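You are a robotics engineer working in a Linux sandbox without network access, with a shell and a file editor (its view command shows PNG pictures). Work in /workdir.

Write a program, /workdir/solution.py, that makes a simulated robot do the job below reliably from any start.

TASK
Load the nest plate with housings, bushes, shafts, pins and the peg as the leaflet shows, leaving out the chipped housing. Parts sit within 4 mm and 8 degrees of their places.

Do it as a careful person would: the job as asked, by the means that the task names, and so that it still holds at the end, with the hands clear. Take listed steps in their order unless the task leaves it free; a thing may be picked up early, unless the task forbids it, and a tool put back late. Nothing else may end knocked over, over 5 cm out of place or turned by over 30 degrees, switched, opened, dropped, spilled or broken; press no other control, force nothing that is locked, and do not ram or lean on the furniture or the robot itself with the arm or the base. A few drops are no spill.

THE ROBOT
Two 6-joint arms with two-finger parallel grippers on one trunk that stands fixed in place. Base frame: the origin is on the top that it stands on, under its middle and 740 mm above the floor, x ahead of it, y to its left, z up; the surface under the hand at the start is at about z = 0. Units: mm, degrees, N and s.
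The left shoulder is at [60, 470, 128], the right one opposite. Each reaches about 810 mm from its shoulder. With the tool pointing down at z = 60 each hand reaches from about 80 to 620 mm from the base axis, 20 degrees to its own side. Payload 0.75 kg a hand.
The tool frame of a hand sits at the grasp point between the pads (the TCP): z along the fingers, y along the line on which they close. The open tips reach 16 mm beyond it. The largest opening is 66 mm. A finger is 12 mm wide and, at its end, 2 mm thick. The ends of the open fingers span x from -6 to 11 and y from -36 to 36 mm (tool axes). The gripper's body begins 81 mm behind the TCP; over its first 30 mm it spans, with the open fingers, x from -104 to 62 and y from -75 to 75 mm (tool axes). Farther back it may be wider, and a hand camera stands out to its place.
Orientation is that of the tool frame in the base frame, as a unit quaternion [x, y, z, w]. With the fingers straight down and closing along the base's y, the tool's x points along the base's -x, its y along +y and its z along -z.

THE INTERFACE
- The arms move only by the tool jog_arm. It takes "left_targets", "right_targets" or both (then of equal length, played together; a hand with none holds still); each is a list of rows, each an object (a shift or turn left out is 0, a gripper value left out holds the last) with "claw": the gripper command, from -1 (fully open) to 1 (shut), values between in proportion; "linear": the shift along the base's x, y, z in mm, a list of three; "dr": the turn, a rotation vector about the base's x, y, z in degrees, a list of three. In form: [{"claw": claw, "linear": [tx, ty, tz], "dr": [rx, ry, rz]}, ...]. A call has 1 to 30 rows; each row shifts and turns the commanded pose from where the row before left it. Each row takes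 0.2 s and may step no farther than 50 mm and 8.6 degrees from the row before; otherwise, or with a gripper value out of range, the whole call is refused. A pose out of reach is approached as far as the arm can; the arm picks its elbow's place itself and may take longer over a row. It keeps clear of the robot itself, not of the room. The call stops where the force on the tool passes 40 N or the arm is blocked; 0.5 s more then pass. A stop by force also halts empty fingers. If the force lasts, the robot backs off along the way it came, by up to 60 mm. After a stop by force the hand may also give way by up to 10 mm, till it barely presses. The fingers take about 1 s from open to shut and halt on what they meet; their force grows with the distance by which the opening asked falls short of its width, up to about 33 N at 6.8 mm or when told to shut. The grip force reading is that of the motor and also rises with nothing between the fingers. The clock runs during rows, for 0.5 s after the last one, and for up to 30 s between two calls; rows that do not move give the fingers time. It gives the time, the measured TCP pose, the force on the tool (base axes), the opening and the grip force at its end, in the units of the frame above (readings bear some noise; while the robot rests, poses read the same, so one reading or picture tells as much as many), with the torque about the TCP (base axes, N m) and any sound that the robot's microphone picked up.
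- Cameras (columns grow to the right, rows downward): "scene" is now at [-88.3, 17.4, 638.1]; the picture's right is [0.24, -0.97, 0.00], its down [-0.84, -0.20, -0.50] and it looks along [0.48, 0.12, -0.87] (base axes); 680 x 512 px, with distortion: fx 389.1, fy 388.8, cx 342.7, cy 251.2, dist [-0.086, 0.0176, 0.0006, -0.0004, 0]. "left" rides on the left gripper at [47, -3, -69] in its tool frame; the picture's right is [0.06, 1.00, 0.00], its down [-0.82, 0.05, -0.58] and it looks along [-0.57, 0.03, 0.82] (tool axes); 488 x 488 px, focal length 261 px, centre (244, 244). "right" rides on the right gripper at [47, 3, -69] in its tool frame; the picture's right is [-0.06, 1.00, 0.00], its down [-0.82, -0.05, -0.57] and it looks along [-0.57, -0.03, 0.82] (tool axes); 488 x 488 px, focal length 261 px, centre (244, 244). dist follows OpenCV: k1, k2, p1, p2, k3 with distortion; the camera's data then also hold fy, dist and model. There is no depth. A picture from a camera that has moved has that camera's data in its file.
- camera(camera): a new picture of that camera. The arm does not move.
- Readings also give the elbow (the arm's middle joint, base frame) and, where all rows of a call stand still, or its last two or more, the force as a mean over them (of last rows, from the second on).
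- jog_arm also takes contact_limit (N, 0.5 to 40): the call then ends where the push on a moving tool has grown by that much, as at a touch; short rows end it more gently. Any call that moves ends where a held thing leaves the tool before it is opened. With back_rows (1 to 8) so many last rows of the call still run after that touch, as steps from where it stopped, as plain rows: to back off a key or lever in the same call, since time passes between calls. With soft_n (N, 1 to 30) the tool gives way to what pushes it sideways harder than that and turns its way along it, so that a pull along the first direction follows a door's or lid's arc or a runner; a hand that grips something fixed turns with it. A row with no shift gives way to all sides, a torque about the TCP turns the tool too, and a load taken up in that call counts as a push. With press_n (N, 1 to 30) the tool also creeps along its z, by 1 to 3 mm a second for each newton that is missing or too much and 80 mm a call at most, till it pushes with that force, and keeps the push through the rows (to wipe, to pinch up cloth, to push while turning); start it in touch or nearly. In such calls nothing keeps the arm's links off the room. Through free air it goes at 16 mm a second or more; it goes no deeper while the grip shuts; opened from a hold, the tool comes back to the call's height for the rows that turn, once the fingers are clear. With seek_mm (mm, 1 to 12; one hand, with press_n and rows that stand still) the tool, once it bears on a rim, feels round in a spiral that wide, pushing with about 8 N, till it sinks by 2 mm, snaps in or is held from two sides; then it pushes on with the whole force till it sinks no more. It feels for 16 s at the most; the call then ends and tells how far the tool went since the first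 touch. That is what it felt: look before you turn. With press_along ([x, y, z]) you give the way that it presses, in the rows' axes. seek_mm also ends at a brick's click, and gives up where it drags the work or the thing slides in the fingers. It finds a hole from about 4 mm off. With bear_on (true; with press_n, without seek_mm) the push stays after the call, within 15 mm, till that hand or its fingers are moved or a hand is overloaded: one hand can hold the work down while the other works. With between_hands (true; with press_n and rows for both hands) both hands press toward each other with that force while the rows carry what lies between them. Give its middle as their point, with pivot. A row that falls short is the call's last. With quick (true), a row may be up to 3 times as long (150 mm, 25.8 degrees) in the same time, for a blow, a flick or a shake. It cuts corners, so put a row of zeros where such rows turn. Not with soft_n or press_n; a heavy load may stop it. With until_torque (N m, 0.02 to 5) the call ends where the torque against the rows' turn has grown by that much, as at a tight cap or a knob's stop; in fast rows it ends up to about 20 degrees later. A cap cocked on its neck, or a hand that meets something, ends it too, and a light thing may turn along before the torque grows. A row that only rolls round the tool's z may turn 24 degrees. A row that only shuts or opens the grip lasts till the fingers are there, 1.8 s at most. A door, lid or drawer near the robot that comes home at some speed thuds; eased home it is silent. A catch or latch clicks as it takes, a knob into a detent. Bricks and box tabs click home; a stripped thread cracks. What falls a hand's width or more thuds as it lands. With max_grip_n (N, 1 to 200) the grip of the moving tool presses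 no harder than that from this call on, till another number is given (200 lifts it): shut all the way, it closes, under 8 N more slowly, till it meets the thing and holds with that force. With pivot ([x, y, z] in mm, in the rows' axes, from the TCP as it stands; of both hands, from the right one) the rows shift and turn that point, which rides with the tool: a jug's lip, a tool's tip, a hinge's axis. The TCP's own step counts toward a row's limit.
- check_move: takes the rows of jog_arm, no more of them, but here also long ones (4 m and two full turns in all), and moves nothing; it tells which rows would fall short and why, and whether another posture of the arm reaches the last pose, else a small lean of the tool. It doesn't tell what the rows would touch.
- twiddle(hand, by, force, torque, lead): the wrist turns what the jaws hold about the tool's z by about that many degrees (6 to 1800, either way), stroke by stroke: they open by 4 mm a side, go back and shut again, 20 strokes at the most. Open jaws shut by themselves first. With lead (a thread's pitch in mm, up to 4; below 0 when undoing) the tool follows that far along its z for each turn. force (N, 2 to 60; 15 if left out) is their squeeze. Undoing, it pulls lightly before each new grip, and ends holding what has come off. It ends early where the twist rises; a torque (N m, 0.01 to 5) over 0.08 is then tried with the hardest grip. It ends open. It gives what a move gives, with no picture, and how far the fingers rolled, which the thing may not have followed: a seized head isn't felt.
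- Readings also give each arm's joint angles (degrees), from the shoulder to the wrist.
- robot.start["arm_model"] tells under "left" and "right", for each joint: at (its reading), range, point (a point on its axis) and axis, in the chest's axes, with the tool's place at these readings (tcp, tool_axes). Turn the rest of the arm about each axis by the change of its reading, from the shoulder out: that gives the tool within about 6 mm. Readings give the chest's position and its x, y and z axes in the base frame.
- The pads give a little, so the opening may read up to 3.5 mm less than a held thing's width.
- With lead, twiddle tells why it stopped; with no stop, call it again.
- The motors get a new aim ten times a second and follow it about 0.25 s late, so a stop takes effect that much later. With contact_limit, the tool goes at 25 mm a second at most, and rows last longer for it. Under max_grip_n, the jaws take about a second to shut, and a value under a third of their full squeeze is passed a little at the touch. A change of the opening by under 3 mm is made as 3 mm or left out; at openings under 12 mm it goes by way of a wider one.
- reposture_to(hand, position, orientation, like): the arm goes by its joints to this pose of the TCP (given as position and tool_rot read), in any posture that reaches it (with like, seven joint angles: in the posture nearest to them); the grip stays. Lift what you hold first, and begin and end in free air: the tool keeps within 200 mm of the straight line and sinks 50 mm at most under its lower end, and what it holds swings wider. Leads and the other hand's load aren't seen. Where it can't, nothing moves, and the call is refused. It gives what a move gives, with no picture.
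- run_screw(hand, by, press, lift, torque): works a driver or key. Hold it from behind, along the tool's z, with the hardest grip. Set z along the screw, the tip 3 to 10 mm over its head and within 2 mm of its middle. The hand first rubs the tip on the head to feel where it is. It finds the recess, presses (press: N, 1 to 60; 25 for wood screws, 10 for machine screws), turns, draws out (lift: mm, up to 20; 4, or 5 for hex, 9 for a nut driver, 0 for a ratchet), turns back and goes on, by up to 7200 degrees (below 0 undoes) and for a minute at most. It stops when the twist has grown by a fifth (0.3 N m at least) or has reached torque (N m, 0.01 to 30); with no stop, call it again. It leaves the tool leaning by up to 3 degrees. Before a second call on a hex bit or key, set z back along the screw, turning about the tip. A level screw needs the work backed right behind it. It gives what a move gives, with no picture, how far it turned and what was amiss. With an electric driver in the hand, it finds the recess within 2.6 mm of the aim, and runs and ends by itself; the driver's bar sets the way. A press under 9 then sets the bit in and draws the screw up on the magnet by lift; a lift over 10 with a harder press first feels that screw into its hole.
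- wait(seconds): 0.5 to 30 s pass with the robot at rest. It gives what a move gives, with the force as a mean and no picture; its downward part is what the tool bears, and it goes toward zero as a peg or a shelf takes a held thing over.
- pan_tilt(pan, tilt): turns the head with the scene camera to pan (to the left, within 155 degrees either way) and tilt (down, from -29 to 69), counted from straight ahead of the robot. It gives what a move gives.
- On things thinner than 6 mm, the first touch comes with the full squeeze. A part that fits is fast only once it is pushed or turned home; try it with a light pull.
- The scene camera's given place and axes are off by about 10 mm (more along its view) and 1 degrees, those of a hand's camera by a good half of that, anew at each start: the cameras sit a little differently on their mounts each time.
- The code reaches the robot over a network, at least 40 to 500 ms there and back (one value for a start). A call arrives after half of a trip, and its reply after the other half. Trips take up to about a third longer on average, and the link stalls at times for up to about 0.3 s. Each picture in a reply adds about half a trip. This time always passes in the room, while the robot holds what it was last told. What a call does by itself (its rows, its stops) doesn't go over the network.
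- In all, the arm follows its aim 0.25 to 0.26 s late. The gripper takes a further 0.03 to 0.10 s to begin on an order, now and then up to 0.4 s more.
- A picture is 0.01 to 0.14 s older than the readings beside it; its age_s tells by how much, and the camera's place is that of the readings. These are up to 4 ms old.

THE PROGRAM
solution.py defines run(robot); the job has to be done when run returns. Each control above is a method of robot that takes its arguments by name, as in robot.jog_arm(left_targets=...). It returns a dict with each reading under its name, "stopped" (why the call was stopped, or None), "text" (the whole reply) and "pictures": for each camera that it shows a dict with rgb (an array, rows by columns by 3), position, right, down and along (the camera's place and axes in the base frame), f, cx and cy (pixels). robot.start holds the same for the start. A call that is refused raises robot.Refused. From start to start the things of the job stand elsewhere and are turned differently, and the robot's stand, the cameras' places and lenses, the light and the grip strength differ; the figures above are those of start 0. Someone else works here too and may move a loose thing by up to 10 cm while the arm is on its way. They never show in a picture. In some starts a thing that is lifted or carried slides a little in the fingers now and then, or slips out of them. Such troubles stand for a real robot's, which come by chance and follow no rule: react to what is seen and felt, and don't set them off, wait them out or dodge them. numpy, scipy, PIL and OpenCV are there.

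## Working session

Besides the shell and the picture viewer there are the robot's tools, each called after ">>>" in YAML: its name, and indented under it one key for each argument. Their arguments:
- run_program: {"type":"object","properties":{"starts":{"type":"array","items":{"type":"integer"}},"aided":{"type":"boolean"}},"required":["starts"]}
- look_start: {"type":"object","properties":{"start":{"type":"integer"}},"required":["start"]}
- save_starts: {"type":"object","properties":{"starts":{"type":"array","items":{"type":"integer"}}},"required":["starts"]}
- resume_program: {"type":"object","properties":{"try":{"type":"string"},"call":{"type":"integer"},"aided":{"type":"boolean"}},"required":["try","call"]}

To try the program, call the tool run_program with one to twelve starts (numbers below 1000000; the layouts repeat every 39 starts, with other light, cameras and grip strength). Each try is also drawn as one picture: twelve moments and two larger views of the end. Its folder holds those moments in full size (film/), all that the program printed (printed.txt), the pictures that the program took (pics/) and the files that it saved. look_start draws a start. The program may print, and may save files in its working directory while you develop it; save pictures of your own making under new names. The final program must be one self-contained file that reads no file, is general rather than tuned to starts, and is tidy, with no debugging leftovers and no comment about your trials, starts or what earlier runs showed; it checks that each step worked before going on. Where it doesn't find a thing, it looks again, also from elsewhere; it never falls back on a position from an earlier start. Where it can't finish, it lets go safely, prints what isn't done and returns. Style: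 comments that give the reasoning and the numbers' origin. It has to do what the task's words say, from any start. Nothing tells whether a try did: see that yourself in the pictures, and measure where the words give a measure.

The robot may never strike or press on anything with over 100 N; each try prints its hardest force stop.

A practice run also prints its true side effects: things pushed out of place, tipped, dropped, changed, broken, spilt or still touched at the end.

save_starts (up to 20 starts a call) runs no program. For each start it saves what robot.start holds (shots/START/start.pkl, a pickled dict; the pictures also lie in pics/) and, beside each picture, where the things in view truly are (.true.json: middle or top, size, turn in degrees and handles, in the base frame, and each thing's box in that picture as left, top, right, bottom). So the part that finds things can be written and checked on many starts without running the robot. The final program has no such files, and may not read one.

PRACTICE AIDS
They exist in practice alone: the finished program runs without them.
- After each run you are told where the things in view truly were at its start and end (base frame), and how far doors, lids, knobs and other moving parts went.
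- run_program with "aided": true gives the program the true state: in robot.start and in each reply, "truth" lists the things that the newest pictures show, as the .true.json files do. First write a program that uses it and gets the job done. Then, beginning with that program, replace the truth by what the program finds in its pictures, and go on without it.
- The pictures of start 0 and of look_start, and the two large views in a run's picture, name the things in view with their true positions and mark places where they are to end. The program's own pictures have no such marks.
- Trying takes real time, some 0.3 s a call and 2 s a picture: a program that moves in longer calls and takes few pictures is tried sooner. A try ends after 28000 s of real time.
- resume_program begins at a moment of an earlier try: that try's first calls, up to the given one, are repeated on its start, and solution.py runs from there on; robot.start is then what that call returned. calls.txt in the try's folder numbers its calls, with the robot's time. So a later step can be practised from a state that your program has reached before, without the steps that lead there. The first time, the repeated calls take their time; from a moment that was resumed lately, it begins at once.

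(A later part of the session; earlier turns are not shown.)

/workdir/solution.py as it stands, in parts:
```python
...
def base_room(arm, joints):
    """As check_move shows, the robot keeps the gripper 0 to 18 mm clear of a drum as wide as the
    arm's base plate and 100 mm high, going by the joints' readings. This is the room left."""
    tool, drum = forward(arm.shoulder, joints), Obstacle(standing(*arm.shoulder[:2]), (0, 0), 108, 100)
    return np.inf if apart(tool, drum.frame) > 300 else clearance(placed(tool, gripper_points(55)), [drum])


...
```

>>> run_program:
  starts: [400,401,402,403,404,405,406,407,408,409,410,411]

```text
start 400: the program ran to its end; ended at 991 s after 547 calls; force stops 0; side effects: none; picture: runs/029_start400/film.png
truly, at the start (base frame, mm): printed housing middle [267.0, 373.0, 10.0], turned 166.0 degrees; printed housing middle [317.0, 521.0, 12.0], turned -110.0 degrees; flanged bush middle [460.0, 95.0, 11.0], turned -51.0 degrees; steel shaft middle [294.0, -152.0, 38.0], turned -65.0 degrees; thick pin middle [189.0, 111.0, 29.0], turned -153.0 degrees; printed housing middle [595.0, 507.0, 10.0], turned 11.0 degrees; printed housing middle [398.0, 535.0, 12.0], turned -1.0 degrees; flanged bush middle [167.0, -192.0, 11.0], turned 161.0 degrees; steel shaft middle [317.0, -202.0, 38.0], turned -65.0 degrees; thick pin middle [508.0, -349.0, 29.0], turned 144.0 degrees; printed housing middle [499.0, 552.0, 10.0], turned 63.0 degrees; printed housing middle [568.0, 424.0, 12.0], turned 26.0 degrees; flanged bush middle [624.0, -149.0, 11.0], turned -28.0 degrees; steel shaft middle [341.0, -253.0, 38.0], turned -65.0 degrees; thick pin middle [201.0, -98.0, 29.0], turned -73.0 degrees; ready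 peg middle [559.0, -180.0, 17.0], turned 41.0 degrees
truly, at the end (base frame, mm): printed housing middle [281.0, 177.0, 24.0], turned 90.0 degrees; printed housing middle [283.0, 262.0, 26.0], turned -90.0 degrees; flanged bush middle [367.0, 262.0, 31.0], turned -51.0 degrees; steel shaft middle [368.0, 262.0, 47.0], turned -19.0 degrees; thick pin middle [283.0, 262.0, 43.0], turned -123.0 degrees; printed housing middle [367.0, 92.0, 24.0], turned -90.0 degrees; printed housing middle [283.0, 91.0, 26.0], turned -90.0 degrees; flanged bush middle [281.0, 177.0, 31.0], turned 176.0 degrees; steel shaft middle [281.0, 177.0, 47.0], turned -21.0 degrees; thick pin middle [283.0, 91.0, 43.0], turned -157.0 degrees; printed housing middle [368.0, 262.0, 24.0], turned 90.0 degrees; printed housing middle [368.0, 177.0, 26.0], turned 90.0 degrees; flanged bush middle [366.0, 93.0, 31.0], turned -15.0 degrees; steel shaft middle [366.0, 92.0, 47.0], turned -49.0 degrees; thick pin middle [368.0, 178.0, 43.0], turned -37.0 degrees; ready peg middle [368.0, 18.0, 35.0], turned 71.0 degrees
Looking again: a blue housing has gone from under the hand.
Looking again: a blue housing does not seem to sit in A2.
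Looking again: a pin is not where it was.
The plate is loaded.

start 401: the program ran to its end; ended at 1073 s after 594 calls; force stops 0; side effects: none; picture: runs/029_start401/film.png
truly, at the start (base frame, mm): printed housing middle [631.0, 194.0, 10.0], turned 28.0 degrees; printed housing middle [154.0, 233.0, 12.0], turned 109.0 degrees; flanged bush middle [235.0, -471.0, 11.0], turned 143.0 degrees; steel shaft middle [309.0, -403.0, 38.0], turned -88.0 degrees; thick pin middle [361.0, -333.0, 29.0], turned -74.0 degrees; printed housing middle [187.0, -66.0, 10.0], turned 70.0 degrees; printed housing middle [465.0, 181.0, 12.0], turned 39.0 degrees; flanged bush middle [465.0, -54.0, 11.0], turned 153.0 degrees; steel shaft middle [311.0, -459.0, 38.0], turned -88.0 degrees; thick pin middle [233.0, -349.0, 29.0], turned 15.0 degrees; printed housing middle [265.0, 128.0, 10.0], turned -88.0 degrees; printed housing middle [349.0, 89.0, 12.0], turned 85.0 degrees; flanged bush middle [593.0, -423.0, 11.0], turned -66.0 degrees; steel shaft middle [313.0, -515.0, 38.0], turned -88.0 degrees; thick pin middle [489.0, -523.0, 29.0], turned 23.0 degrees; ready peg middle [172.0, -600.0, 17.0], turned 107.0 degrees
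truly, at the end (base frame, mm): printed housing middle [367.0, -37.0, 24.0], turned 90.0 degrees; printed housing middle [283.0, -38.0, 26.0], turned 90.0 degrees; flanged bush middle [368.0, -209.0, 31.0], turned -30.0 degrees; steel shaft middle [282.0, -123.0, 47.0], turned -41.0 degrees; thick pin middle [284.0, -38.0, 43.0], turned -104.0 degrees; printed housing middle [368.0, -209.0, 24.0], turned 90.0 degrees; printed housing middle [283.0, -207.0, 26.0], turned -90.0 degrees; flanged bush middle [368.0, -36.0, 31.0], turned 150.0 degrees; steel shaft middle [368.0, -210.0, 47.0], turned -43.0 degrees; thick pin middle [368.0, -123.0, 43.0], turned 31.0 degrees; printed housing middle [283.0, -124.0, 24.0], turned -90.0 degrees; printed housing middle [367.0, -123.0, 26.0], turned 89.0 degrees; flanged bush middle [282.0, -123.0, 31.0], turned -4.0 degrees; steel shaft middle [368.0, -36.0, 47.0], turned -14.0 degrees; thick pin middle [282.0, -207.0, 43.0], turned 67.0 degrees; ready peg middle [368.0, -282.0, 35.0], turned 153.0 degrees
Looking again: a green housing could not be seen all round.
Looking again: a green housing does not seem to sit in A1.
Looking again: stopped in row 5 (right hand): the held thing left the tool.
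The plate is loaded.

start 402: the program ran to its end; ended at 814 s after 497 calls; force stops 0; side effects: none; picture: runs/029_start402/film.png
truly, at the start (base frame, mm): printed housing middle [138.0, 124.0, 10.0], turned -62.0 degrees; printed housing middle [424.0, 398.0, 12.0], turned -110.0 degrees; flanged bush middle [494.0, -6.0, 11.0], turned 93.0 degrees; steel shaft middle [252.0, -254.0, 38.0], turned -95.0 degrees; thick pin middle [484.0, -145.0, 29.0], turned 143.0 degrees; printed housing middle [326.0, 415.0, 10.0], turned 69.0 degrees; printed housing middle [347.0, 296.0, 12.0], turned 91.0 degrees; flanged bush middle [61.0, -219.0, 11.0], turned -178.0 degrees; steel shaft middle [247.0, -310.0, 38.0], turned -95.0 degrees; thick pin middle [378.0, -156.0, 29.0], turned 109.0 degrees; printed housing middle [235.0, 334.0, 10.0], turned 123.0 degrees; printed housing middle [542.0, 409.0, 12.0], turned 62.0 degrees; flanged bush middle [223.0, -175.0, 11.0], turned -156.0 degrees; steel shaft middle [242.0, -366.0, 38.0], turned -95.0 degrees; thick pin middle [384.0, -412.0, 29.0], turned 173.0 degrees; ready peg middle [426.0, -103.0, 17.0], turned 135.0 degrees
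truly, at the end (base frame, mm): printed housing middle [283.0, 76.0, 24.0], turned -90.0 degrees; printed housing middle [281.0, 162.0, 26.0], turned -90.0 degrees; flanged bush middle [366.0, 161.0, 31.0], turned 78.0 degrees; steel shaft middle [368.0, -9.0, 47.0], turned -78.0 degrees; thick pin middle [368.0, 75.0, 43.0], turned -171.0 degrees; printed housing middle [367.0, 161.0, 24.0], turned 90.0 degrees; printed housing middle [283.0, -9.0, 26.0], turned 90.0 degrees; flanged bush middle [283.0, 76.0, 31.0], turned 153.0 degrees; steel shaft middle [367.0, 161.0, 47.0], turned -34.0 degrees; thick pin middle [283.0, -9.0, 43.0], turned 125.0 degrees; printed housing middle [368.0, -9.0, 24.0], turned 90.0 degrees; printed housing middle [368.0, 76.0, 26.0], turned 90.0 degrees; flanged bush middle [368.0, -9.0, 31.0], turned 175.0 degrees; steel shaft middle [283.0, 76.0, 47.0], turned -64.0 degrees; thick pin middle [281.0, 161.0, 43.0], turned -110.0 degrees; ready peg middle [368.0, -82.0, 35.0], turned -179.0 degrees
Looking again: a chipped housing stays where it is.
Looking again: a blue housing has gone from under the hand.
The plate is loaded.

start 403: the program ran to its end; ended at 935 s after 520 calls; force stops 0; side effects: none; picture: runs/029_start403/film.png
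truly, at the start (base frame, mm): printed housing middle [314.0, 335.0, 10.0], turned -111.0 degrees; printed housing middle [148.0, 249.0, 12.0], turned -29.0 degrees; flanged bush middle [177.0, 8.0, 11.0], turned 103.0 degrees; steel shaft middle [364.0, -128.0, 38.0], turned -85.0 degrees; thick pin middle [505.0, -37.0, 29.0], turned -65.0 degrees; printed housing middle [601.0, 397.0, 10.0], turned -15.0 degrees; printed housing middle [382.0, 466.0, 12.0], turned 37.0 degrees; flanged bush middle [642.0, -224.0, 11.0], turned 38.0 degrees; steel shaft middle [368.0, -184.0, 38.0], turned -85.0 degrees; thick pin middle [411.0, -383.0, 29.0], turned -64.0 degrees; printed housing middle [473.0, 514.0, 10.0], turned -9.0 degrees; printed housing middle [464.0, 132.0, 12.0], turned 45.0 degrees; flanged bush middle [86.0, -66.0, 11.0], turned -165.0 degrees; steel shaft middle [373.0, -240.0, 38.0], turned -85.0 degrees; thick pin middle [224.0, -188.0, 29.0], turned -85.0 degrees; ready peg middle [228.0, -115.0, 17.0], turned -113.0 degrees
truly, at the end (base frame, mm): printed housing middle [368.0, 211.0, 24.0], turned -90.0 degrees; printed housing middle [283.0, 212.0, 26.0], turned -90.0 degrees; flanged bush middle [368.0, 211.0, 31.0], turned 133.0 degrees; steel shaft middle [282.0, 128.0, 47.0], turned -55.0 degrees; thick pin middle [369.0, 127.0, 43.0], turned -5.0 degrees; printed housing middle [369.0, 43.0, 24.0], turned -90.0 degrees; printed housing middle [283.0, 42.0, 26.0], turned -90.0 degrees; flanged bush middle [369.0, 42.0, 31.0], turned 68.0 degrees; steel shaft middle [369.0, 43.0, 47.0], turned -85.0 degrees; thick pin middle [284.0, 42.0, 43.0], turned -4.0 degrees; printed housing middle [282.0, 128.0, 24.0], turned -90.0 degrees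; printed housing middle [368.0, 127.0, 26.0], turned 90.0 degrees; flanged bush middle [282.0, 129.0, 31.0], turned -149.0 degrees; steel shaft middle [368.0, 211.0, 47.0], turned -25.0 degrees; thick pin middle [282.0, 212.0, 43.0], turned -40.0 degrees; ready peg middle [368.0, -32.0, 35.0], turned -113.0 degrees
Looking again: a chipped housing stays where it is.
Looking again: a green housing has gone from under the hand.
Looking again: the left hand has no free way.
Looking again: the left hand has no free way.
Looking again: the left hand has no free way.
Looking again: no room for the fingers.
The plate is loaded.

start 404: the program ran to its end; ended at 921 s after 483 calls; force stops 0; side effects: none; picture: runs/029_start404/film.png
truly, at the start (base frame, mm): printed housing middle [67.0, 229.0, 10.0], turned 55.0 degrees; printed housing middle [163.0, 151.0, 12.0], turned -20.0 degrees; flanged bush middle [106.0, -10.0, 11.0], turned -78.0 degrees; steel shaft middle [270.0, -219.0, 38.0], turned -90.0 degrees; thick pin middle [202.0, -248.0, 29.0], turned -10.0 degrees; printed housing middle [317.0, 319.0, 12.0], turned 64.0 degrees; flanged bush middle [362.0, -442.0, 11.0], turned -38.0 degrees; steel shaft middle [270.0, -275.0, 38.0], turned -90.0 degrees; thick pin middle [285.0, -446.0, 29.0], turned 100.0 degrees; printed housing middle [599.0, 541.0, 10.0], turned -16.0 degrees; printed housing middle [201.0, 394.0, 12.0], turned -173.0 degrees; flanged bush middle [512.0, -423.0, 11.0], turned -83.0 degrees; steel shaft middle [270.0, -331.0, 38.0], turned -90.0 degrees; thick pin middle [455.0, -8.0, 29.0], turned -15.0 degrees; ready peg middle [666.0, -292.0, 17.0], turned 64.0 degrees; pin stand middle [295.0, -275.0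, 10.0], turned -90.0 degrees
truly, at the end (base frame, mm): printed housing middle [283.0, 77.0, 24.0], turned 90.0 degrees; printed housing middle [282.0, 162.0, 26.0], turned -90.0 degrees; flanged bush middle [368.0, 164.0, 31.0], turned -91.0 degrees; steel shaft middle [368.0, 164.0, 47.0], turned -30.0 degrees; thick pin middle [368.0, 76.0, 43.0], turned 6.0 degrees; printed housing middle [368.0, 163.0, 24.0], turned -90.0 degrees; printed housing middle [368.0, 76.0, 26.0], turned 90.0 degrees; flanged bush middle [369.0, -8.0, 31.0], turned 20.0 degrees; steel shaft middle [283.0, 78.0, 47.0], turned -59.0 degrees; thick pin middle [283.0, -8.0, 43.0], turned 160.0 degrees; printed housing middle [369.0, -8.0, 24.0], turned -90.0 degrees; printed housing middle [282.0, -8.0, 26.0], turned 91.0 degrees; flanged bush middle [283.0, 78.0, 31.0], turned -7.0 degrees; steel shaft middle [369.0, -8.0, 47.0], turned -60.0 degrees; thick pin middle [282.0, 161.0, 43.0], turned -45.0 degrees; ready peg middle [368.0, -82.0, 35.0], turned 95.0 degrees
Looking again: a green housing has gone from under the hand.
Looking again: a chipped housing stays where it is.
The plate is loaded.

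start 405: the program ran to its end; ended at 877 s after 511 calls; force stops 0; side effects: none; picture: runs/029_start405/film.png
truly, at the start (base frame, mm): printed housing middle [386.0, 502.0, 10.0], turned -79.0 degrees; printed housing middle [371.0, 602.0, 12.0], turned 36.0 degrees; flanged bush middle [457.0, 193.0, 11.0], turned -13.0 degrees; steel shaft middle [270.0, -119.0, 38.0], turned -90.0 degrees; thick pin middle [418.0, -123.0, 29.0], turned -42.0 degrees; printed housing middle [274.0, 434.0, 10.0], turned 133.0 degrees; printed housing middle [140.0, 203.0, 12.0], turned 166.0 degrees; flanged bush middle [365.0, -48.0, 11.0], turned 5.0 degrees; steel shaft middle [270.0, -175.0, 38.0], turned -90.0 degrees; thick pin middle [477.0, -57.0, 29.0], turned -42.0 degrees; printed housing middle [620.0, 535.0, 10.0], turned 51.0 degrees; printed housing middle [477.0, 310.0, 12.0], turned 139.0 degrees; flanged bush middle [468.0, -236.0, 11.0], turned -97.0 degrees; steel shaft middle [270.0, -231.0, 38.0], turned -90.0 degrees; thick pin middle [208.0, -89.0, 29.0], turned 137.0 degrees; ready peg middle [302.0, -311.0, 17.0], turned 4.0 degrees
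truly, at the end (base frame, mm): printed housing middle [368.0, 262.0, 24.0], turned -90.0 degrees; printed housing middle [283.0, 91.0, 26.0], turned -90.0 degrees; flanged bush middle [369.0, 261.0, 31.0], turned -46.0 degrees; steel shaft middle [368.0, 261.0, 47.0], turned -44.0 degrees; thick pin middle [369.0, 176.0, 43.0], turned 20.0 degrees; printed housing middle [282.0, 178.0, 24.0], turned 90.0 degrees; printed housing middle [283.0, 261.0, 26.0], turned -90.0 degrees; flanged bush middle [281.0, 179.0, 31.0], turned 20.0 degrees; steel shaft middle [281.0, 178.0, 47.0], turned -59.0 degrees; thick pin middle [283.0, 91.0, 43.0], turned -11.0 degrees; printed housing middle [367.0, 91.0, 24.0], turned -90.0 degrees; printed housing middle [369.0, 176.0, 26.0], turned 90.0 degrees; flanged bush middle [367.0, 90.0, 31.0], turned -72.0 degrees; steel shaft middle [366.0, 90.0, 47.0], turned -74.0 degrees; thick pin middle [284.0, 260.0, 43.0], turned 169.0 degrees; ready peg middle [368.0, 18.0, 35.0], turned 34.0 degrees
Looking again: a chipped housing stays where it is.
Looking again: a bush may be standing on its head.
The plate is loaded.

start 406: the program ran to its end; ended at 1733 s after 721 calls; force stops 0; side effects: none; picture: runs/029_start406/film.png
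truly, at the start (base frame, mm): printed housing middle [468.0, 37.0, 10.0], turned 41.0 degrees; printed housing middle [527.0, 272.0, 12.0], turned 103.0 degrees; flanged bush middle [561.0, -450.0, 11.0], turned 29.0 degrees; steel shaft middle [269.0, -269.0, 38.0], turned -86.0 degrees; thick pin middle [487.0, -495.0, 29.0], turned -7.0 degrees; printed housing middle [310.0, 195.0, 10.0], turned 42.0 degrees; printed housing middle [342.0, 288.0, 12.0], turned 25.0 degrees; flanged bush middle [92.0, -253.0, 11.0], turned -81.0 degrees; steel shaft middle [272.0, -325.0, 38.0], turned -86.0 degrees; thick pin middle [406.0, -258.0, 29.0], turned 16.0 degrees; printed housing middle [504.0, 410.0, 10.0], turned 102.0 degrees; printed housing middle [140.0, 301.0, 12.0], turned 100.0 degrees; flanged bush middle [166.0, -282.0, 11.0], turned -25.0 degrees; steel shaft middle [276.0, -381.0, 38.0], turned -86.0 degrees; thick pin middle [569.0, -309.0, 29.0], turned -37.0 degrees; ready peg middle [386.0, -348.0, 17.0], turned 145.0 degrees
truly, at the end (base frame, mm): 
Looking again: a chipped housing stays where it is.
Looking again: a blue housing has gone from under the hand.
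Looking again: stopped in row 7 (right hand): the held thing left the tool.
Looking again: stopped in row 14 (right hand): the held thing left the tool.
Looking again: the hand does not get down to a pin.
Looking again: the hand does not get down to a pin.
Looking again: the hand does not get down to a pin.
Looking again: the hand does not get down to a pin.
Looking again: a peg may be standing on its head.
The plate is loaded.

start 407: the program ran to its end; ended at 756 s after 450 calls; force stops 0; side effects: none; picture: runs/029_start407/film.png
truly, at the start (base frame, mm): printed housing middle [309.0, 507.0, 10.0], turned -10.0 degrees; printed housing middle [486.0, 46.0, 12.0], turned 128.0 degrees; flanged bush middle [469.0, -33.0, 11.0], turned -14.0 degrees; steel shaft middle [292.0, -257.0, 38.0], turned -91.0 degrees; thick pin middle [560.0, -276.0, 29.0], turned -115.0 degrees; printed housing middle [574.0, 398.0, 10.0], turned -93.0 degrees; printed housing middle [195.0, 131.0, 12.0], turned 45.0 degrees; flanged bush middle [389.0, -180.0, 11.0], turned 128.0 degrees; steel shaft middle [291.0, -313.0, 38.0], turned -91.0 degrees; thick pin middle [143.0, -97.0, 29.0], turned -10.0 degrees; printed housing middle [297.0, 397.0, 10.0], turned -93.0 degrees; printed housing middle [209.0, 279.0, 12.0], turned 129.0 degrees; flanged bush middle [520.0, -380.0, 11.0], turned 12.0 degrees; steel shaft middle [290.0, -369.0, 38.0], turned -91.0 degrees; thick pin middle [139.0, -329.0, 29.0], turned 175.0 degrees; ready peg middle [348.0, -442.0, 17.0], turned -118.0 degrees
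truly, at the end (base frame, mm): printed housing middle [283.0, 78.0, 24.0], turned -90.0 degrees; printed housing middle [283.0, -9.0, 26.0], turned 90.0 degrees; flanged bush middle [369.0, 161.0, 31.0], turned -14.0 degrees; steel shaft middle [369.0, 161.0, 47.0], turned -31.0 degrees; thick pin middle [368.0, 75.0, 43.0], turned -51.0 degrees; printed housing middle [369.0, -7.0, 24.0], turned -90.0 degrees; printed housing middle [368.0, 76.0, 26.0], turned 90.0 degrees; flanged bush middle [284.0, 78.0, 31.0], turned 140.0 degrees; steel shaft middle [284.0, 78.0, 47.0], turned -63.0 degrees; thick pin middle [284.0, 161.0, 43.0], turned 5.0 degrees; printed housing middle [369.0, 161.0, 24.0], turned -89.0 degrees; printed housing middle [283.0, 162.0, 26.0], turned 90.0 degrees; flanged bush middle [369.0, -7.0, 31.0], turned 56.0 degrees; steel shaft middle [369.0, -7.0, 47.0], turned -41.0 degrees; thick pin middle [283.0, -9.0, 43.0], turned 176.0 degrees; ready peg middle [368.0, -82.0, 35.0], turned -73.0 degrees
Looking again: a chipped housing stays where it is.
Looking again: a pin is not where it was.
The plate is loaded.

start 408: the program ran to its end; ended at 924 s after 513 calls; force stops 0; side effects: none; picture: runs/029_start408/film.png
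truly, at the start (base frame, mm): printed housing middle [71.0, 118.0, 10.0], turned -24.0 degrees; printed housing middle [207.0, 319.0, 12.0], turned -92.0 degrees; flanged bush middle [507.0, -373.0, 11.0], turned 20.0 degrees; steel shaft middle [240.0, -267.0, 38.0], turned -90.0 degrees; thick pin middle [71.0, -162.0, 29.0], turned -152.0 degrees; printed housing middle [231.0, 451.0, 10.0], turned -86.0 degrees; printed housing middle [445.0, 451.0, 12.0], turned 81.0 degrees; flanged bush middle [378.0, -198.0, 11.0], turned 35.0 degrees; steel shaft middle [240.0, -323.0, 38.0], turned -90.0 degrees; thick pin middle [289.0, -192.0, 29.0], turned -91.0 degrees; printed housing middle [353.0, 393.0, 10.0], turned 177.0 degrees; printed housing middle [412.0, 129.0, 12.0], turned 135.0 degrees; flanged bush middle [113.0, -245.0, 11.0], turned -178.0 degrees; steel shaft middle [241.0, -379.0, 38.0], turned -90.0 degrees; thick pin middle [164.0, -56.0, 29.0], turned -138.0 degrees; ready peg middle [555.0, -198.0, 17.0], turned -146.0 degrees
truly, at the end (base frame, mm): printed housing middle [318.0, 161.0, 24.0], turned 90.0 degrees; printed housing middle [232.0, 161.0, 26.0], turned -90.0 degrees; flanged bush middle [319.0, -9.0, 31.0], turned 67.0 degrees; steel shaft middle [319.0, -10.0, 47.0], turned -75.0 degrees; thick pin middle [233.0, -8.0, 43.0], turned -167.0 degrees; printed housing middle [319.0, -9.0, 24.0], turned 90.0 degrees; printed housing middle [317.0, 77.0, 26.0], turned 91.0 degrees; flanged bush middle [317.0, 160.0, 31.0], turned 152.0 degrees; steel shaft middle [318.0, 161.0, 47.0], turned -31.0 degrees; thick pin middle [317.0, 76.0, 43.0], turned -75.0 degrees; printed housing middle [233.0, 78.0, 24.0], turned 90.0 degrees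; printed housing middle [233.0, -8.0, 26.0], turned 90.0 degrees; flanged bush middle [233.0, 79.0, 31.0], turned -179.0 degrees; steel shaft middle [234.0, 79.0, 47.0], turned -44.0 degrees; thick pin middle [233.0, 161.0, 43.0], turned 161.0 degrees; ready peg middle [318.0, -82.0, 35.0], turned 27.0 degrees
Looking again: a chipped housing stays where it is.
Looking again: a bush may be standing on its head.
Looking again: a peg may be standing on its head.
The plate is loaded.

start 409: the program ran to its end; ended at 881 s after 496 calls; force stops 0; side effects: none; picture: runs/029_start409/film.png
truly, at the start (base frame, mm): printed housing middle [171.0, 231.0, 10.0], turned 5.0 degrees; printed housing middle [512.0, 502.0, 12.0], turned -53.0 degrees; flanged bush middle [495.0, 41.0, 11.0], turned -164.0 degrees; steel shaft middle [319.0, -162.0, 38.0], turned -63.0 degrees; thick pin middle [453.0, -71.0, 29.0], turned -69.0 degrees; printed housing middle [376.0, 500.0, 10.0], turned -40.0 degrees; printed housing middle [271.0, 408.0, 12.0], turned 107.0 degrees; flanged bush middle [494.0, 149.0, 11.0], turned 127.0 degrees; steel shaft middle [345.0, -212.0, 38.0], turned -63.0 degrees; thick pin middle [180.0, -141.0, 29.0], turned -43.0 degrees; printed housing middle [368.0, 669.0, 10.0], turned -9.0 degrees; printed housing middle [452.0, 271.0, 12.0], turned -79.0 degrees; flanged bush middle [174.0, -49.0, 11.0], turned 19.0 degrees; steel shaft middle [370.0, -262.0, 38.0], turned -63.0 degrees; thick pin middle [161.0, 96.0, 29.0], turned -162.0 degrees; ready peg middle [404.0, -55.0, 17.0], turned 170.0 degrees
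truly, at the end (base frame, mm): printed housing middle [369.0, 261.0, 24.0], turned 90.0 degrees; printed housing middle [368.0, 176.0, 26.0], turned -90.0 degrees; flanged bush middle [369.0, 260.0, 31.0], turned -149.0 degrees; steel shaft middle [369.0, 260.0, 47.0], turned 13.0 degrees; thick pin middle [281.0, 92.0, 43.0], turned -24.0 degrees; printed housing middle [368.0, 93.0, 24.0], turned -90.0 degrees; printed housing middle [282.0, 93.0, 26.0], turned 90.0 degrees; flanged bush middle [283.0, 178.0, 31.0], turned 99.0 degrees; steel shaft middle [283.0, 179.0, 47.0], turned -2.0 degrees; thick pin middle [284.0, 261.0, 43.0], turned -13.0 degrees; printed housing middle [283.0, 178.0, 24.0], turned -90.0 degrees; printed housing middle [283.0, 261.0, 26.0], turned -90.0 degrees; flanged bush middle [369.0, 93.0, 31.0], turned 32.0 degrees; steel shaft middle [369.0, 93.0, 47.0], turned -32.0 degrees; thick pin middle [368.0, 176.0, 43.0], turned -131.0 degrees; ready peg middle [368.0, 18.0, 35.0], turned -175.0 degrees
Looking again: a chipped housing stays where it is.
Looking again: a bush has gone from under the hand.
Looking again: a bush may be standing on its head.
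The plate is loaded.

start 410: the program ran to its end; ended at 821 s after 488 calls; force stops 0; side effects: none; picture: runs/029_start410/film.png
truly, at the start (base frame, mm): printed housing middle [412.0, 441.0, 10.0], turned 92.0 degrees; printed housing middle [250.0, 526.0, 12.0], turned -141.0 degrees; flanged bush middle [503.0, -357.0, 11.0], turned 101.0 degrees; steel shaft middle [320.0, -258.0, 38.0], turned -66.0 degrees; thick pin middle [480.0, -77.0, 29.0], turned -19.0 degrees; printed housing middle [616.0, 448.0, 10.0], turned 5.0 degrees; printed housing middle [162.0, 224.0, 12.0], turned 162.0 degrees; flanged bush middle [143.0, -150.0, 11.0], turned 21.0 degrees; steel shaft middle [343.0, -309.0, 38.0], turned -66.0 degrees; thick pin middle [526.0, -93.0, 29.0], turned 79.0 degrees; printed housing middle [287.0, 331.0, 10.0], turned -118.0 degrees; printed housing middle [507.0, 439.0, 12.0], turned 162.0 degrees; flanged bush middle [160.0, -348.0, 11.0], turned 13.0 degrees; steel shaft middle [367.0, -360.0, 38.0], turned -66.0 degrees; thick pin middle [190.0, -216.0, 29.0], turned -38.0 degrees; ready peg middle [479.0, 46.0, 17.0], turned 139.0 degrees
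truly, at the end (base frame, mm): printed housing middle [283.0, 77.0, 24.0], turned 90.0 degrees; printed housing middle [282.0, 161.0, 26.0], turned 89.0 degrees; flanged bush middle [367.0, -8.0, 31.0], turned 144.0 degrees; steel shaft middle [367.0, 161.0, 47.0], turned -6.0 degrees; thick pin middle [283.0, 161.0, 43.0], turned 29.0 degrees; printed housing middle [367.0, -9.0, 24.0], turned -90.0 degrees; printed housing middle [283.0, -8.0, 26.0], turned 90.0 degrees; flanged bush middle [366.0, 162.0, 31.0], turned 51.0 degrees; steel shaft middle [367.0, -8.0, 47.0], turned -39.0 degrees; thick pin middle [368.0, 76.0, 43.0], turned 63.0 degrees; printed housing middle [367.0, 161.0, 24.0], turned -90.0 degrees; printed housing middle [368.0, 77.0, 26.0], turned 90.0 degrees; flanged bush middle [283.0, 77.0, 31.0], turned -180.0 degrees; steel shaft middle [283.0, 77.0, 47.0], turned -3.0 degrees; thick pin middle [283.0, -9.0, 43.0], turned -24.0 degrees; ready peg middle [368.0, -82.0, 35.0], turned 126.0 degrees
Looking again: a chipped housing stays where it is.
The plate is loaded.

start 411: the program ran to its end; ended at 1101 s after 604 calls; force stops 0; side effects: none; picture: runs/029_start411/film.png
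truly, at the start (base frame, mm): printed housing middle [457.0, 123.0, 10.0], turned -44.0 degrees; printed housing middle [228.0, 447.0, 12.0], turned 135.0 degrees; flanged bush middle [234.0, -397.0, 11.0], turned -79.0 degrees; steel shaft middle [226.0, -175.0, 38.0], turned -95.0 degrees; thick pin middle [297.0, -412.0, 29.0], turned -66.0 degrees; printed housing middle [327.0, 251.0, 10.0], turned -152.0 degrees; printed housing middle [379.0, 510.0, 12.0], turned -107.0 degrees; flanged bush middle [391.0, -166.0, 11.0], turned 118.0 degrees; steel shaft middle [222.0, -230.0, 38.0], turned -95.0 degrees; thick pin middle [420.0, -303.0, 29.0], turned -85.0 degrees; printed housing middle [544.0, 413.0, 10.0], turned 101.0 degrees; printed housing middle [477.0, 501.0, 12.0], turned 38.0 degrees; flanged bush middle [388.0, -245.0, 11.0], turned 109.0 degrees; steel shaft middle [217.0, -286.0, 38.0], turned -95.0 degrees; thick pin middle [115.0, 74.0, 29.0], turned -26.0 degrees; ready peg middle [478.0, 41.0, 17.0], turned -32.0 degrees
truly, at the end (base frame, mm): printed housing middle [282.0, 78.0, 24.0], turned -90.0 degrees; printed housing middle [282.0, -7.0, 26.0], turned -90.0 degrees; flanged bush middle [369.0, 162.0, 31.0], turned 162.0 degrees; steel shaft middle [282.0, 79.0, 47.0], turned -80.0 degrees; thick pin middle [282.0, -6.0, 43.0], turned -22.0 degrees; printed housing middle [368.0, 162.0, 24.0], turned -90.0 degrees; printed housing middle [367.0, 76.0, 26.0], turned -90.0 degrees; flanged bush middle [369.0, -10.0, 31.0], turned 135.0 degrees; steel shaft middle [369.0, -10.0, 47.0], turned -85.0 degrees; thick pin middle [367.0, 76.0, 43.0], turned -25.0 degrees; printed housing middle [369.0, -9.0, 24.0], turned 90.0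 degrees; printed housing middle [283.0, 161.0, 26.0], turned -90.0 degrees; flanged bush middle [282.0, 79.0, 31.0], turned -159.0 degrees; steel shaft middle [369.0, 162.0, 47.0], turned -12.0 degrees; thick pin middle [283.0, 161.0, 43.0], turned -7.0 degrees; ready peg middle [368.0, -82.0, 35.0], turned -46.0 degrees
Looking again: stopped in row 7 (right hand): the held thing left the tool.
Looking again: stopped in row 5 (right hand): the held thing left the tool.
The plate is loaded.
```

View /workdir/runs/029_start406/film.png

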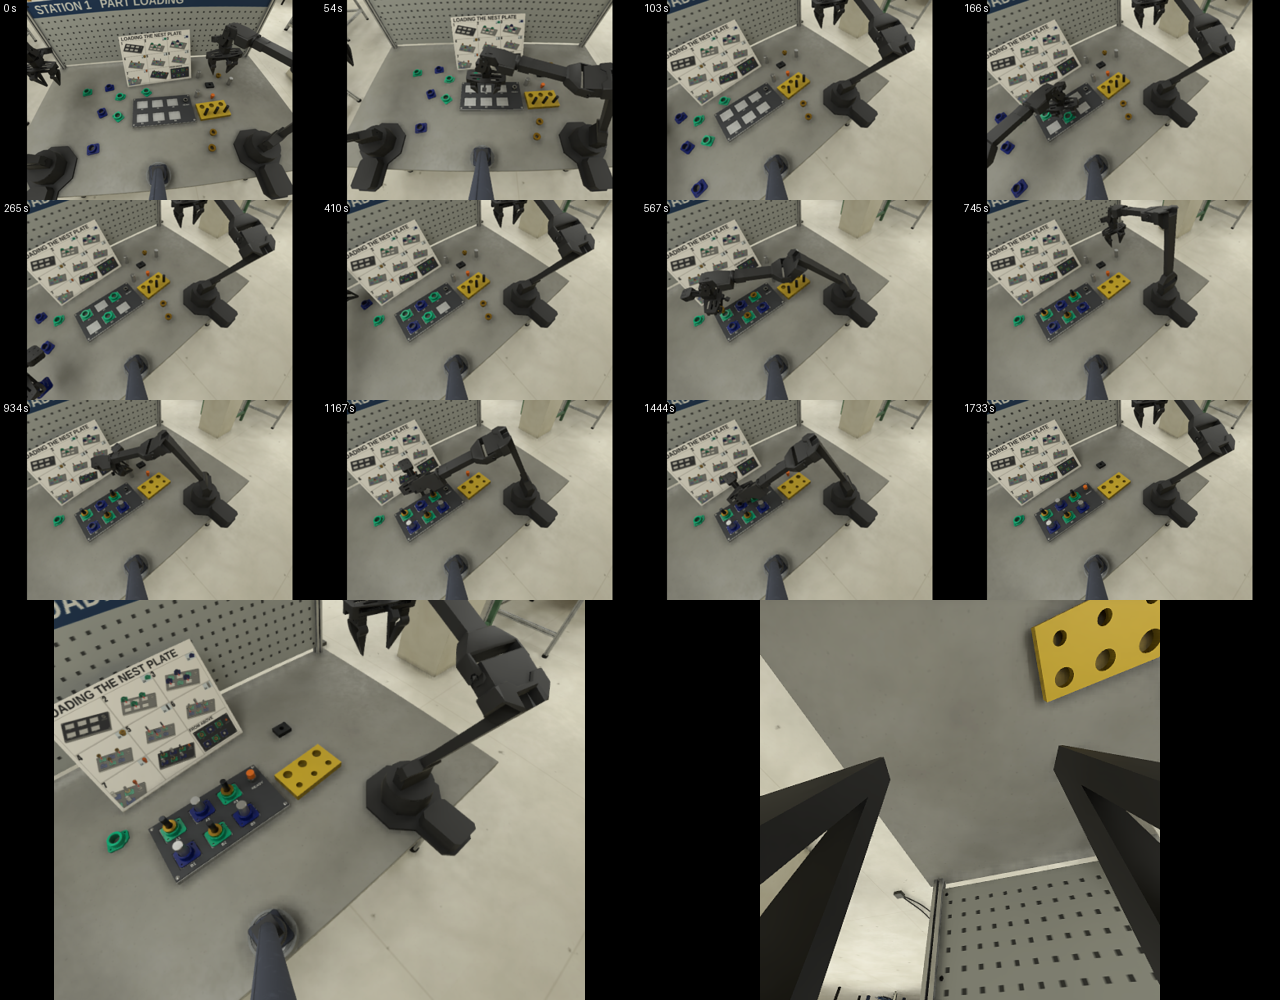

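```bash
cd /workdir && ls runs/029_start406 runs/029_start406/film && ls runs/029_start406/pics | tail -12 && cat runs/029_start406/printed.txt && head -5 runs/029_start406/calls.txt | cut -c1-300
```

```text
runs/029_start406:
calls.txt
film
film.png
pics
printed.txt
solution.py

runs/029_start406/film:
00_0s.png
01_54s.png
02_103s.png
03_166s.png
04_265s.png
05_410s.png
06_567s.png
07_745s.png
08_934s.png
09_1167s.png
10_1444s.png
11_1733s.png
771_left.json
771_left.png
773_left.json
773_left.png
775_left.json
775_left.png
778_right.json
778_right.png
780_right.json
780_right.png
782_right.json
782_right.png
Looking again: a chipped housing stays where it is.
Looking again: a blue housing has gone from under the hand.
Looking again: stopped in row 7 (right hand): the held thing left the tool.
Looking again: stopped in row 14 (right hand): the held thing left the tool.
Looking again: the hand does not get down to a pin.
Looking again: the hand does not get down to a pin.
Looking again: the hand does not get down to a pin.
Looking again: the hand does not get down to a pin.
Looking again: a peg may be standing on its head.
The plate is loaded.
1 1.4 s reposture_to
2 3.2 s reposture_to
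3 4.8 s pan_tilt
4 5.2 s camera
5 11.2 s jog_arm
```

```bash
cd /workdir && ls runs/029_start406/pics | grep png | tr '\n' ' ' | cut -c1-3000; echo; sed -n 400,721p runs/029_start406/calls.txt | awk '{printf "%s:%s:%s ", $1,$2,$4} END {print ""}' | sed 's/jog_arm/j/g; s/camera/c/g; s/reposture_to/R/g; s/check_move/k/g' | cut -c1-6000; grep -n "does not get down" -B32 -A12 solution.py
```

```text
000_left.png 000_right.png 000_scene.png 004_scene.png 007_left.png 009_left.png 012_left.png 015_left.png 017_left.png 020_left.png 023_right.png 025_right.png 028_right.png 031_right.png 033_right.png 037_right.png 039_scene.png 041_scene.png 043_scene.png 046_left.png 049_left.png 051_left.png 061_left.png 063_left.png 065_left.png 073_left.png 075_left.png 078_left.png 086_left.png 089_left.png 091_left.png 098_left.png 102_right.png 106_left.png 111_right.png 120_right.png 122_right.png 124_right.png 131_right.png 135_left.png 137_left.png 145_left.png 147_left.png 149_left.png 157_left.png 159_left.png 162_left.png 171_left.png 173_left.png 175_left.png 185_left.png 187_left.png 189_left.png 193_left.png 195_left.png 197_left.png 199_left.png 202_left.png 204_left.png 208_right.png 210_right.png 212_right.png 217_left.png 219_left.png 226_left.png 229_left.png 231_left.png 237_left.png 241_right.png 243_right.png 250_right.png 252_right.png 255_right.png 264_right.png 266_right.png 268_right.png 276_right.png 278_right.png 280_right.png 288_right.png 290_right.png 292_right.png 299_right.png 301_right.png 304_right.png 314_right.png 316_right.png 319_right.png 326_right.png 328_right.png 330_right.png 342_right.png 344_right.png 347_right.png 355_right.png 357_right.png 359_right.png 370_right.png 372_right.png 374_right.png 382_right.png 384_right.png 386_right.png 394_right.png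 397_right.png 399_right.png 406_right.png 408_right.png 410_right.png 419_right.png 421_right.png 423_right.png 432_right.png 434_right.png 436_right.png 439_right.png 441_right.png 443_right.png 445_right.png 447_right.png 449_right.png 453_left.png 455_left.png 457_left.png 461_right.png 469_right.png 476_right.png 478_right.png 481_right.png 488_right.png 490_right.png 492_right.png 501_right.png 503_right.png 506_right.png 516_right.png 518_right.png 520_right.png 523_right.png 525_right.png 527_right.png 529_right.png 531_right.png 533_right.png 536_left.png 538_left.png 540_left.png 542_left.png 545_left.png 547_left.png 549_left.png 551_left.png 553_left.png 556_right.png 558_right.png 560_right.png 564_right.png 572_right.png 574_right.png 576_right.png 578_right.png 580_right.png 582_right.png 586_left.png 588_left.png 590_left.png 594_right.png 602_right.png 604_right.png 606_right.png 608_right.png 611_right.png 613_right.png 616_left.png 618_left.png 620_left.png 624_right.png 632_right.png 634_right.png 637_right.png 639_right.png 641_right.png 643_right.png 646_left.png 648_left.png 650_left.png 654_right.png 663_right.png 665_right.png 667_right.png 669_right.png 671_right.png 673_right.png 676_left.png 678_left.png 680_left.png 685_right.png 694_right.png 700_right.png 702_right.png 705_right.png 712_right.png 714_right.png 716_right.png 728_right.png 730_right.png 732_right.png 734_right.png 736_right.png 738_right.png 740_right.png 747_right.png 749_right.png 751_right.png 761_right.png 763_right.png 765_right.png 767_right.png 771_left.png 773_le

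400:873.2:c 401:879.7:j 402:885.7:j 403:886.2:c 404:890.2:j 405:890.7:c 406:894.7:j 407:895.2:c 408:901.1:j 409:904.6:j 410:907.0:j 411:907.5:c 412:909.9:j 413:911.9:j 414:913.6:j 415:915.9:j 416:918.2:j 417:922.8:j 418:925.1:j 419:925.6:c 420:927.7:j 421:929.9:j 422:931.4:j 423:933.6:j 424:935.6:j 425:936.0:c 426:942.7:j 427:943.2:c 428:946.6:j 429:948.6:j 430:949.2:c 431:951.8:j 432:953.8:j 433:955.6:j 434:957.9:j 435:960.2:j 436:965.3:j 437:965.8:c 438:968.1:j 439:968.6:c 440:970.7:j 441:971.2:c 442:973.3:j 443:975.7:j 444:977.9:j 445:980.0:j 446:981.6:j 447:983.7:j 448:985.8:j 449:986.4:c 450:992.6:j 451:993.1:c 452:998.2:j 453:1000.1:j 454:1000.6:c 455:1003.2:j 456:1005.0:j 457:1006.6:j 458:1008.8:j 459:1011.1:j 460:1015.2:j 461:1017.0:j 462:1018.2:R 463:1021.8:j 464:1022.3:c 465:1026.3:j 466:1026.8:c 467:1031.0:j 468:1031.5:c 469:1047.9:j 470:1048.3:c 471:1052.3:j 472:1052.8:c 473:1056.8:j 474:1057.3:c 475:1063.2:j 476:1063.7:c 477:1067.7:j 478:1068.1:c 479:1072.1:j 480:1072.6:c 481:1079.2:j 482:1085.1:j 483:1085.6:c 484:1089.7:j 485:1090.1:c 486:1094.2:j 487:1094.6:c 488:1100.2:j 489:1100.7:c 490:1103.9:j 491:1104.3:c 492:1107.6:j 493:1108.1:c 494:1113.0:j 495:1113.4:c 496:1116.6:j 497:1117.1:c 498:1120.3:j 499:1120.8:c 500:1135.9:j 501:1140.9:j 502:1141.3:c 503:1145.4:j 504:1145.9:c 505:1149.9:j 506:1150.5:c 507:1167.2:j 508:1169.3:j 509:1169.8:c 510:1172.2:j 511:1174.2:j 512:1176.4:j 513:1178.4:j 514:1180.8:j 515:1183.4:j 516:1186.8:j 517:1187.3:c 518:1191.5:j 519:1192.0:c 520:1196.2:j 521:1196.7:c 522:1212.4:j 523:1212.9:c 524:1217.0:j 525:1217.4:c 526:1221.5:j 527:1221.9:c 528:1228.4:j 529:1234.4:j 530:1234.8:c 531:1238.9:j 532:1239.3:c 533:1243.4:j 534:1243.9:c 535:1249.7:j 536:1254.7:j 537:1256.8:j 538:1257.3:c 539:1259.5:j 540:1261.2:j 541:1262.9:j 542:1264.8:j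 543:1266.7:j 544:1269.1:j 545:1272.4:j 546:1272.8:c 547:1277.0:j 548:1277.6:c 549:1281.8:j 550:1282.2:c 551:1299.1:j 552:1299.5:c 553:1303.7:j 554:1304.4:c 555:1308.4:j 556:1308.9:c 557:1315.4:j 558:1321.5:j 559:1321.9:c 560:1325.9:j 561:1326.4:c 562:1330.4:j 563:1330.8:c 564:1336.8:j 565:1341.7:j 566:1344.0:j 567:1344.5:c 568:1346.7:j 569:1348.7:j 570:1350.7:j 571:1352.4:j 572:1354.8:j 573:1357.4:j 574:1360.9:j 575:1361.4:c 576:1365.6:j 577:1366.0:c 578:1370.0:j 579:1370.5:c 580:1388.1:j 581:1388.5:c 582:1392.7:j 583:1393.2:c 584:1397.2:j 585:1397.6:c 586:1404.1:j 587:1410.1:j 588:1410.6:c 589:1414.6:j 590:1415.0:c 591:1419.1:j 592:1419.6:c 593:1425.4:j 594:1430.5:j 595:1432.8:j 596:1433.2:c 597:1435.6:j 598:1437.8:j 599:1439.8:j 600:1441.8:j 601:1443.7:j 602:1446.3:j 603:1449.7:j 604:1450.2:c 605:1454.4:j 606:1455.0:c 607:1459.0:j 608:1459.6:c 609:1475.6:j 610:1476.1:c 611:1480.2:j 612:1480.6:c 613:1484.6:j 614:1485.1:c 615:1491.6:j 616:1497.7:j 617:1498.2:c 618:1502.2:j 619:1502.6:c 620:1506.7:j 621:1507.1:c 622:1513.1:j 623:1518.0:j 624:1520.2:j 625:1520.7:c 626:1522.9:j 627:1524.8:j 628:1526.6:j 629:1528.4:j 630:1530.5:j 631:1532.9:j 632:1539.1:j 633:1541.3:j 634:1541.9:c 635:1544.1:j 636:1546.2:j 637:1547.8:j 638:1550.0:j 639:1552.2:j 640:1552.7:c 641:1557.2:j 642:1557.6:c 643:1560.5:j 644:1562.6:j 645:1563.0:c 646:1565.6:j 647:1567.5:j 648:1569.3:j 649:1571.5:j 650:1573.9:j 651:1578.3:j 652:1578.9:c 653:1581.4:j 654:1581.9:c 655:1584.0:j 656:1584.7:c 657:1586.8:j 658:1588.6:j 659:1590.4:j 660:1592.2:j 661:1594.3:j 662:1596.5:j 663:1598.7:j 664:1600.2:j 665:1602.4:j 666:1604.5:j 667:1605.0:c 668:1610.8:j 669:1611.2:c 670:1615.5:j 671:1615.9:c 672:1619.9:j 673:1620.4:c 674:1624.4:j 675:1624.9:c 676:1631.8:j 677:1632.4:c 678:1635.4:j 679:1635.9:c 680:1638.1:j 681:1640.0:j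 682:1641.7:j 683:1644.0:j 684:1646.3:j 685:1649.0:j 686:1649.5:c 687:1651.7:j 688:1652.1:c 689:1654.2:j 690:1654.8:c 691:1656.8:j 692:1658.6:j 693:1660.3:j 694:1662.2:j 695:1664.4:j 696:1666.5:j 697:1668.1:j 698:1670.3:j 699:1672.2:j 700:1672.7:c 701:1676.3:j 702:1676.8:c 703:1680.8:j 704:1681.3:c 705:1685.3:j 706:1685.9:c 707:1692.4:j 708:1698.4:j 709:1698.8:c 710:1702.8:j 711:1703.3:c 712:1707.3:j 713:1707.8:c 714:1713.4:j 715:1717.7:j 716:1718.2:c 717:1722.2:j 718:1722.6:c 719:1726.6:j 720:1727.2:c 721:1733.0:j 
1756-            # From above these look much alike either way up.
1757-            upright, inverted = (measure(self.bench.masked(view, thing.kind), thing.kind, thing.kind.shape, frame)[1]
1758-                                 for frame in (thing.frame, upside_down(thing.kind, thing.frame)))
1759-            if inverted > upright - 0.05:
1760-                self.miss(thing)
1761-                raise Setback(f"a {thing.kind.name} may be standing on its head")
1762-        plan = plan_move(self.bench, arm, thing, seat)
1763-        if not thing.whole or plan.cost == np.inf:
1764-            raise Setback("a chipped housing stays where it is" if not thing.whole else "no room for the fingers")
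1765-        return plan
1766-
1767-    def pick(self, thing, plan):
1768-        """Take the part and lift it clear of what it stood on."""
1769-        arm, kind = plan.arm, thing.kind
1770-        change = step_between(arm.tool, hovering(plan.pick))
1771-        if np.linalg.norm(change[:3]) > 15 or np.linalg.norm(change[3:]) > 8:
1772-            self.hover(plan)
1773-        self.bench.things.remove(thing)
1774-        self.load, pad = thing, placed(plan.pick, PAD)
1775-        # The last look is taken with the tips 8 mm over the part.
1776-        arm.opening = opening_for(plan.width)
1777-        arm.move(shifted(plan.pick, (np.vstack(thing.bodies)[:, 2].max() + 16 - pad[2]) * UP))
1778-        shape = kind.shape if thing.astray else self.bench.resting(kind, thing.frame)[1]
1779-        frame, sureness = measure(self.bench.masked(arm.look(), kind), kind, shape, thing.frame)
1780-        if sureness < 0.35 or apart(frame, thing.frame) > 8:
1781-            if not thing.astray:
1782-                raise Setback(f"a {kind.name} has gone from under the hand")
1783-            frame = thing.frame  # among other parts, one picture tells less than the three that found it
1784-        pad, thing.frame = placed(frame @ inverse(thing.frame), pad), frame
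1785-        self.descend(arm, PAD, pad + 6 * UP, 1.5)
1786-        arm.move(shifted(arm.swung(PAD, pad), (pad - placed(arm.tool, PAD)) * UP), 6)
1787-        if np.linalg.norm(pad - placed(arm.tool, PAD)) > 7:
1788:            raise Setback(f"the hand does not get down to a {kind.name}")
1789-        before, self.held = arm.tool, inverse(arm.tool) @ frame
1790-        arm.set_fingers(0)
1791-        # The pads give by about 1.5 mm.
1792-        if abs(arm.width + 1.5 - plan.width) > 4:
1793-            arm.set_fingers(opening_for(max(plan.width, arm.width)))
1794-            raise Setback(f"the fingers missed a {kind.name}")
1795-        # The hand creeps while it shuts. It then centres the part between the fingers and squares it to them.
1796-        held = inverse(nudged(before, 0.7 * step_between(before, arm.tool))) @ frame
1797-        squaring = turned(np.degrees(np.cross(held[:3, 2], held[:3, 2] * [1, 0, 1])))
1798-        middle = placed(held, kind.height / 2 * UP)
1799-        self.taken = self.held = pose(middle * [1, 0, 1], squaring) @ shifted(held, -middle)
1800-        # Straight up and slowly at first, as a shaft stands 15 mm deep in its rack.
```

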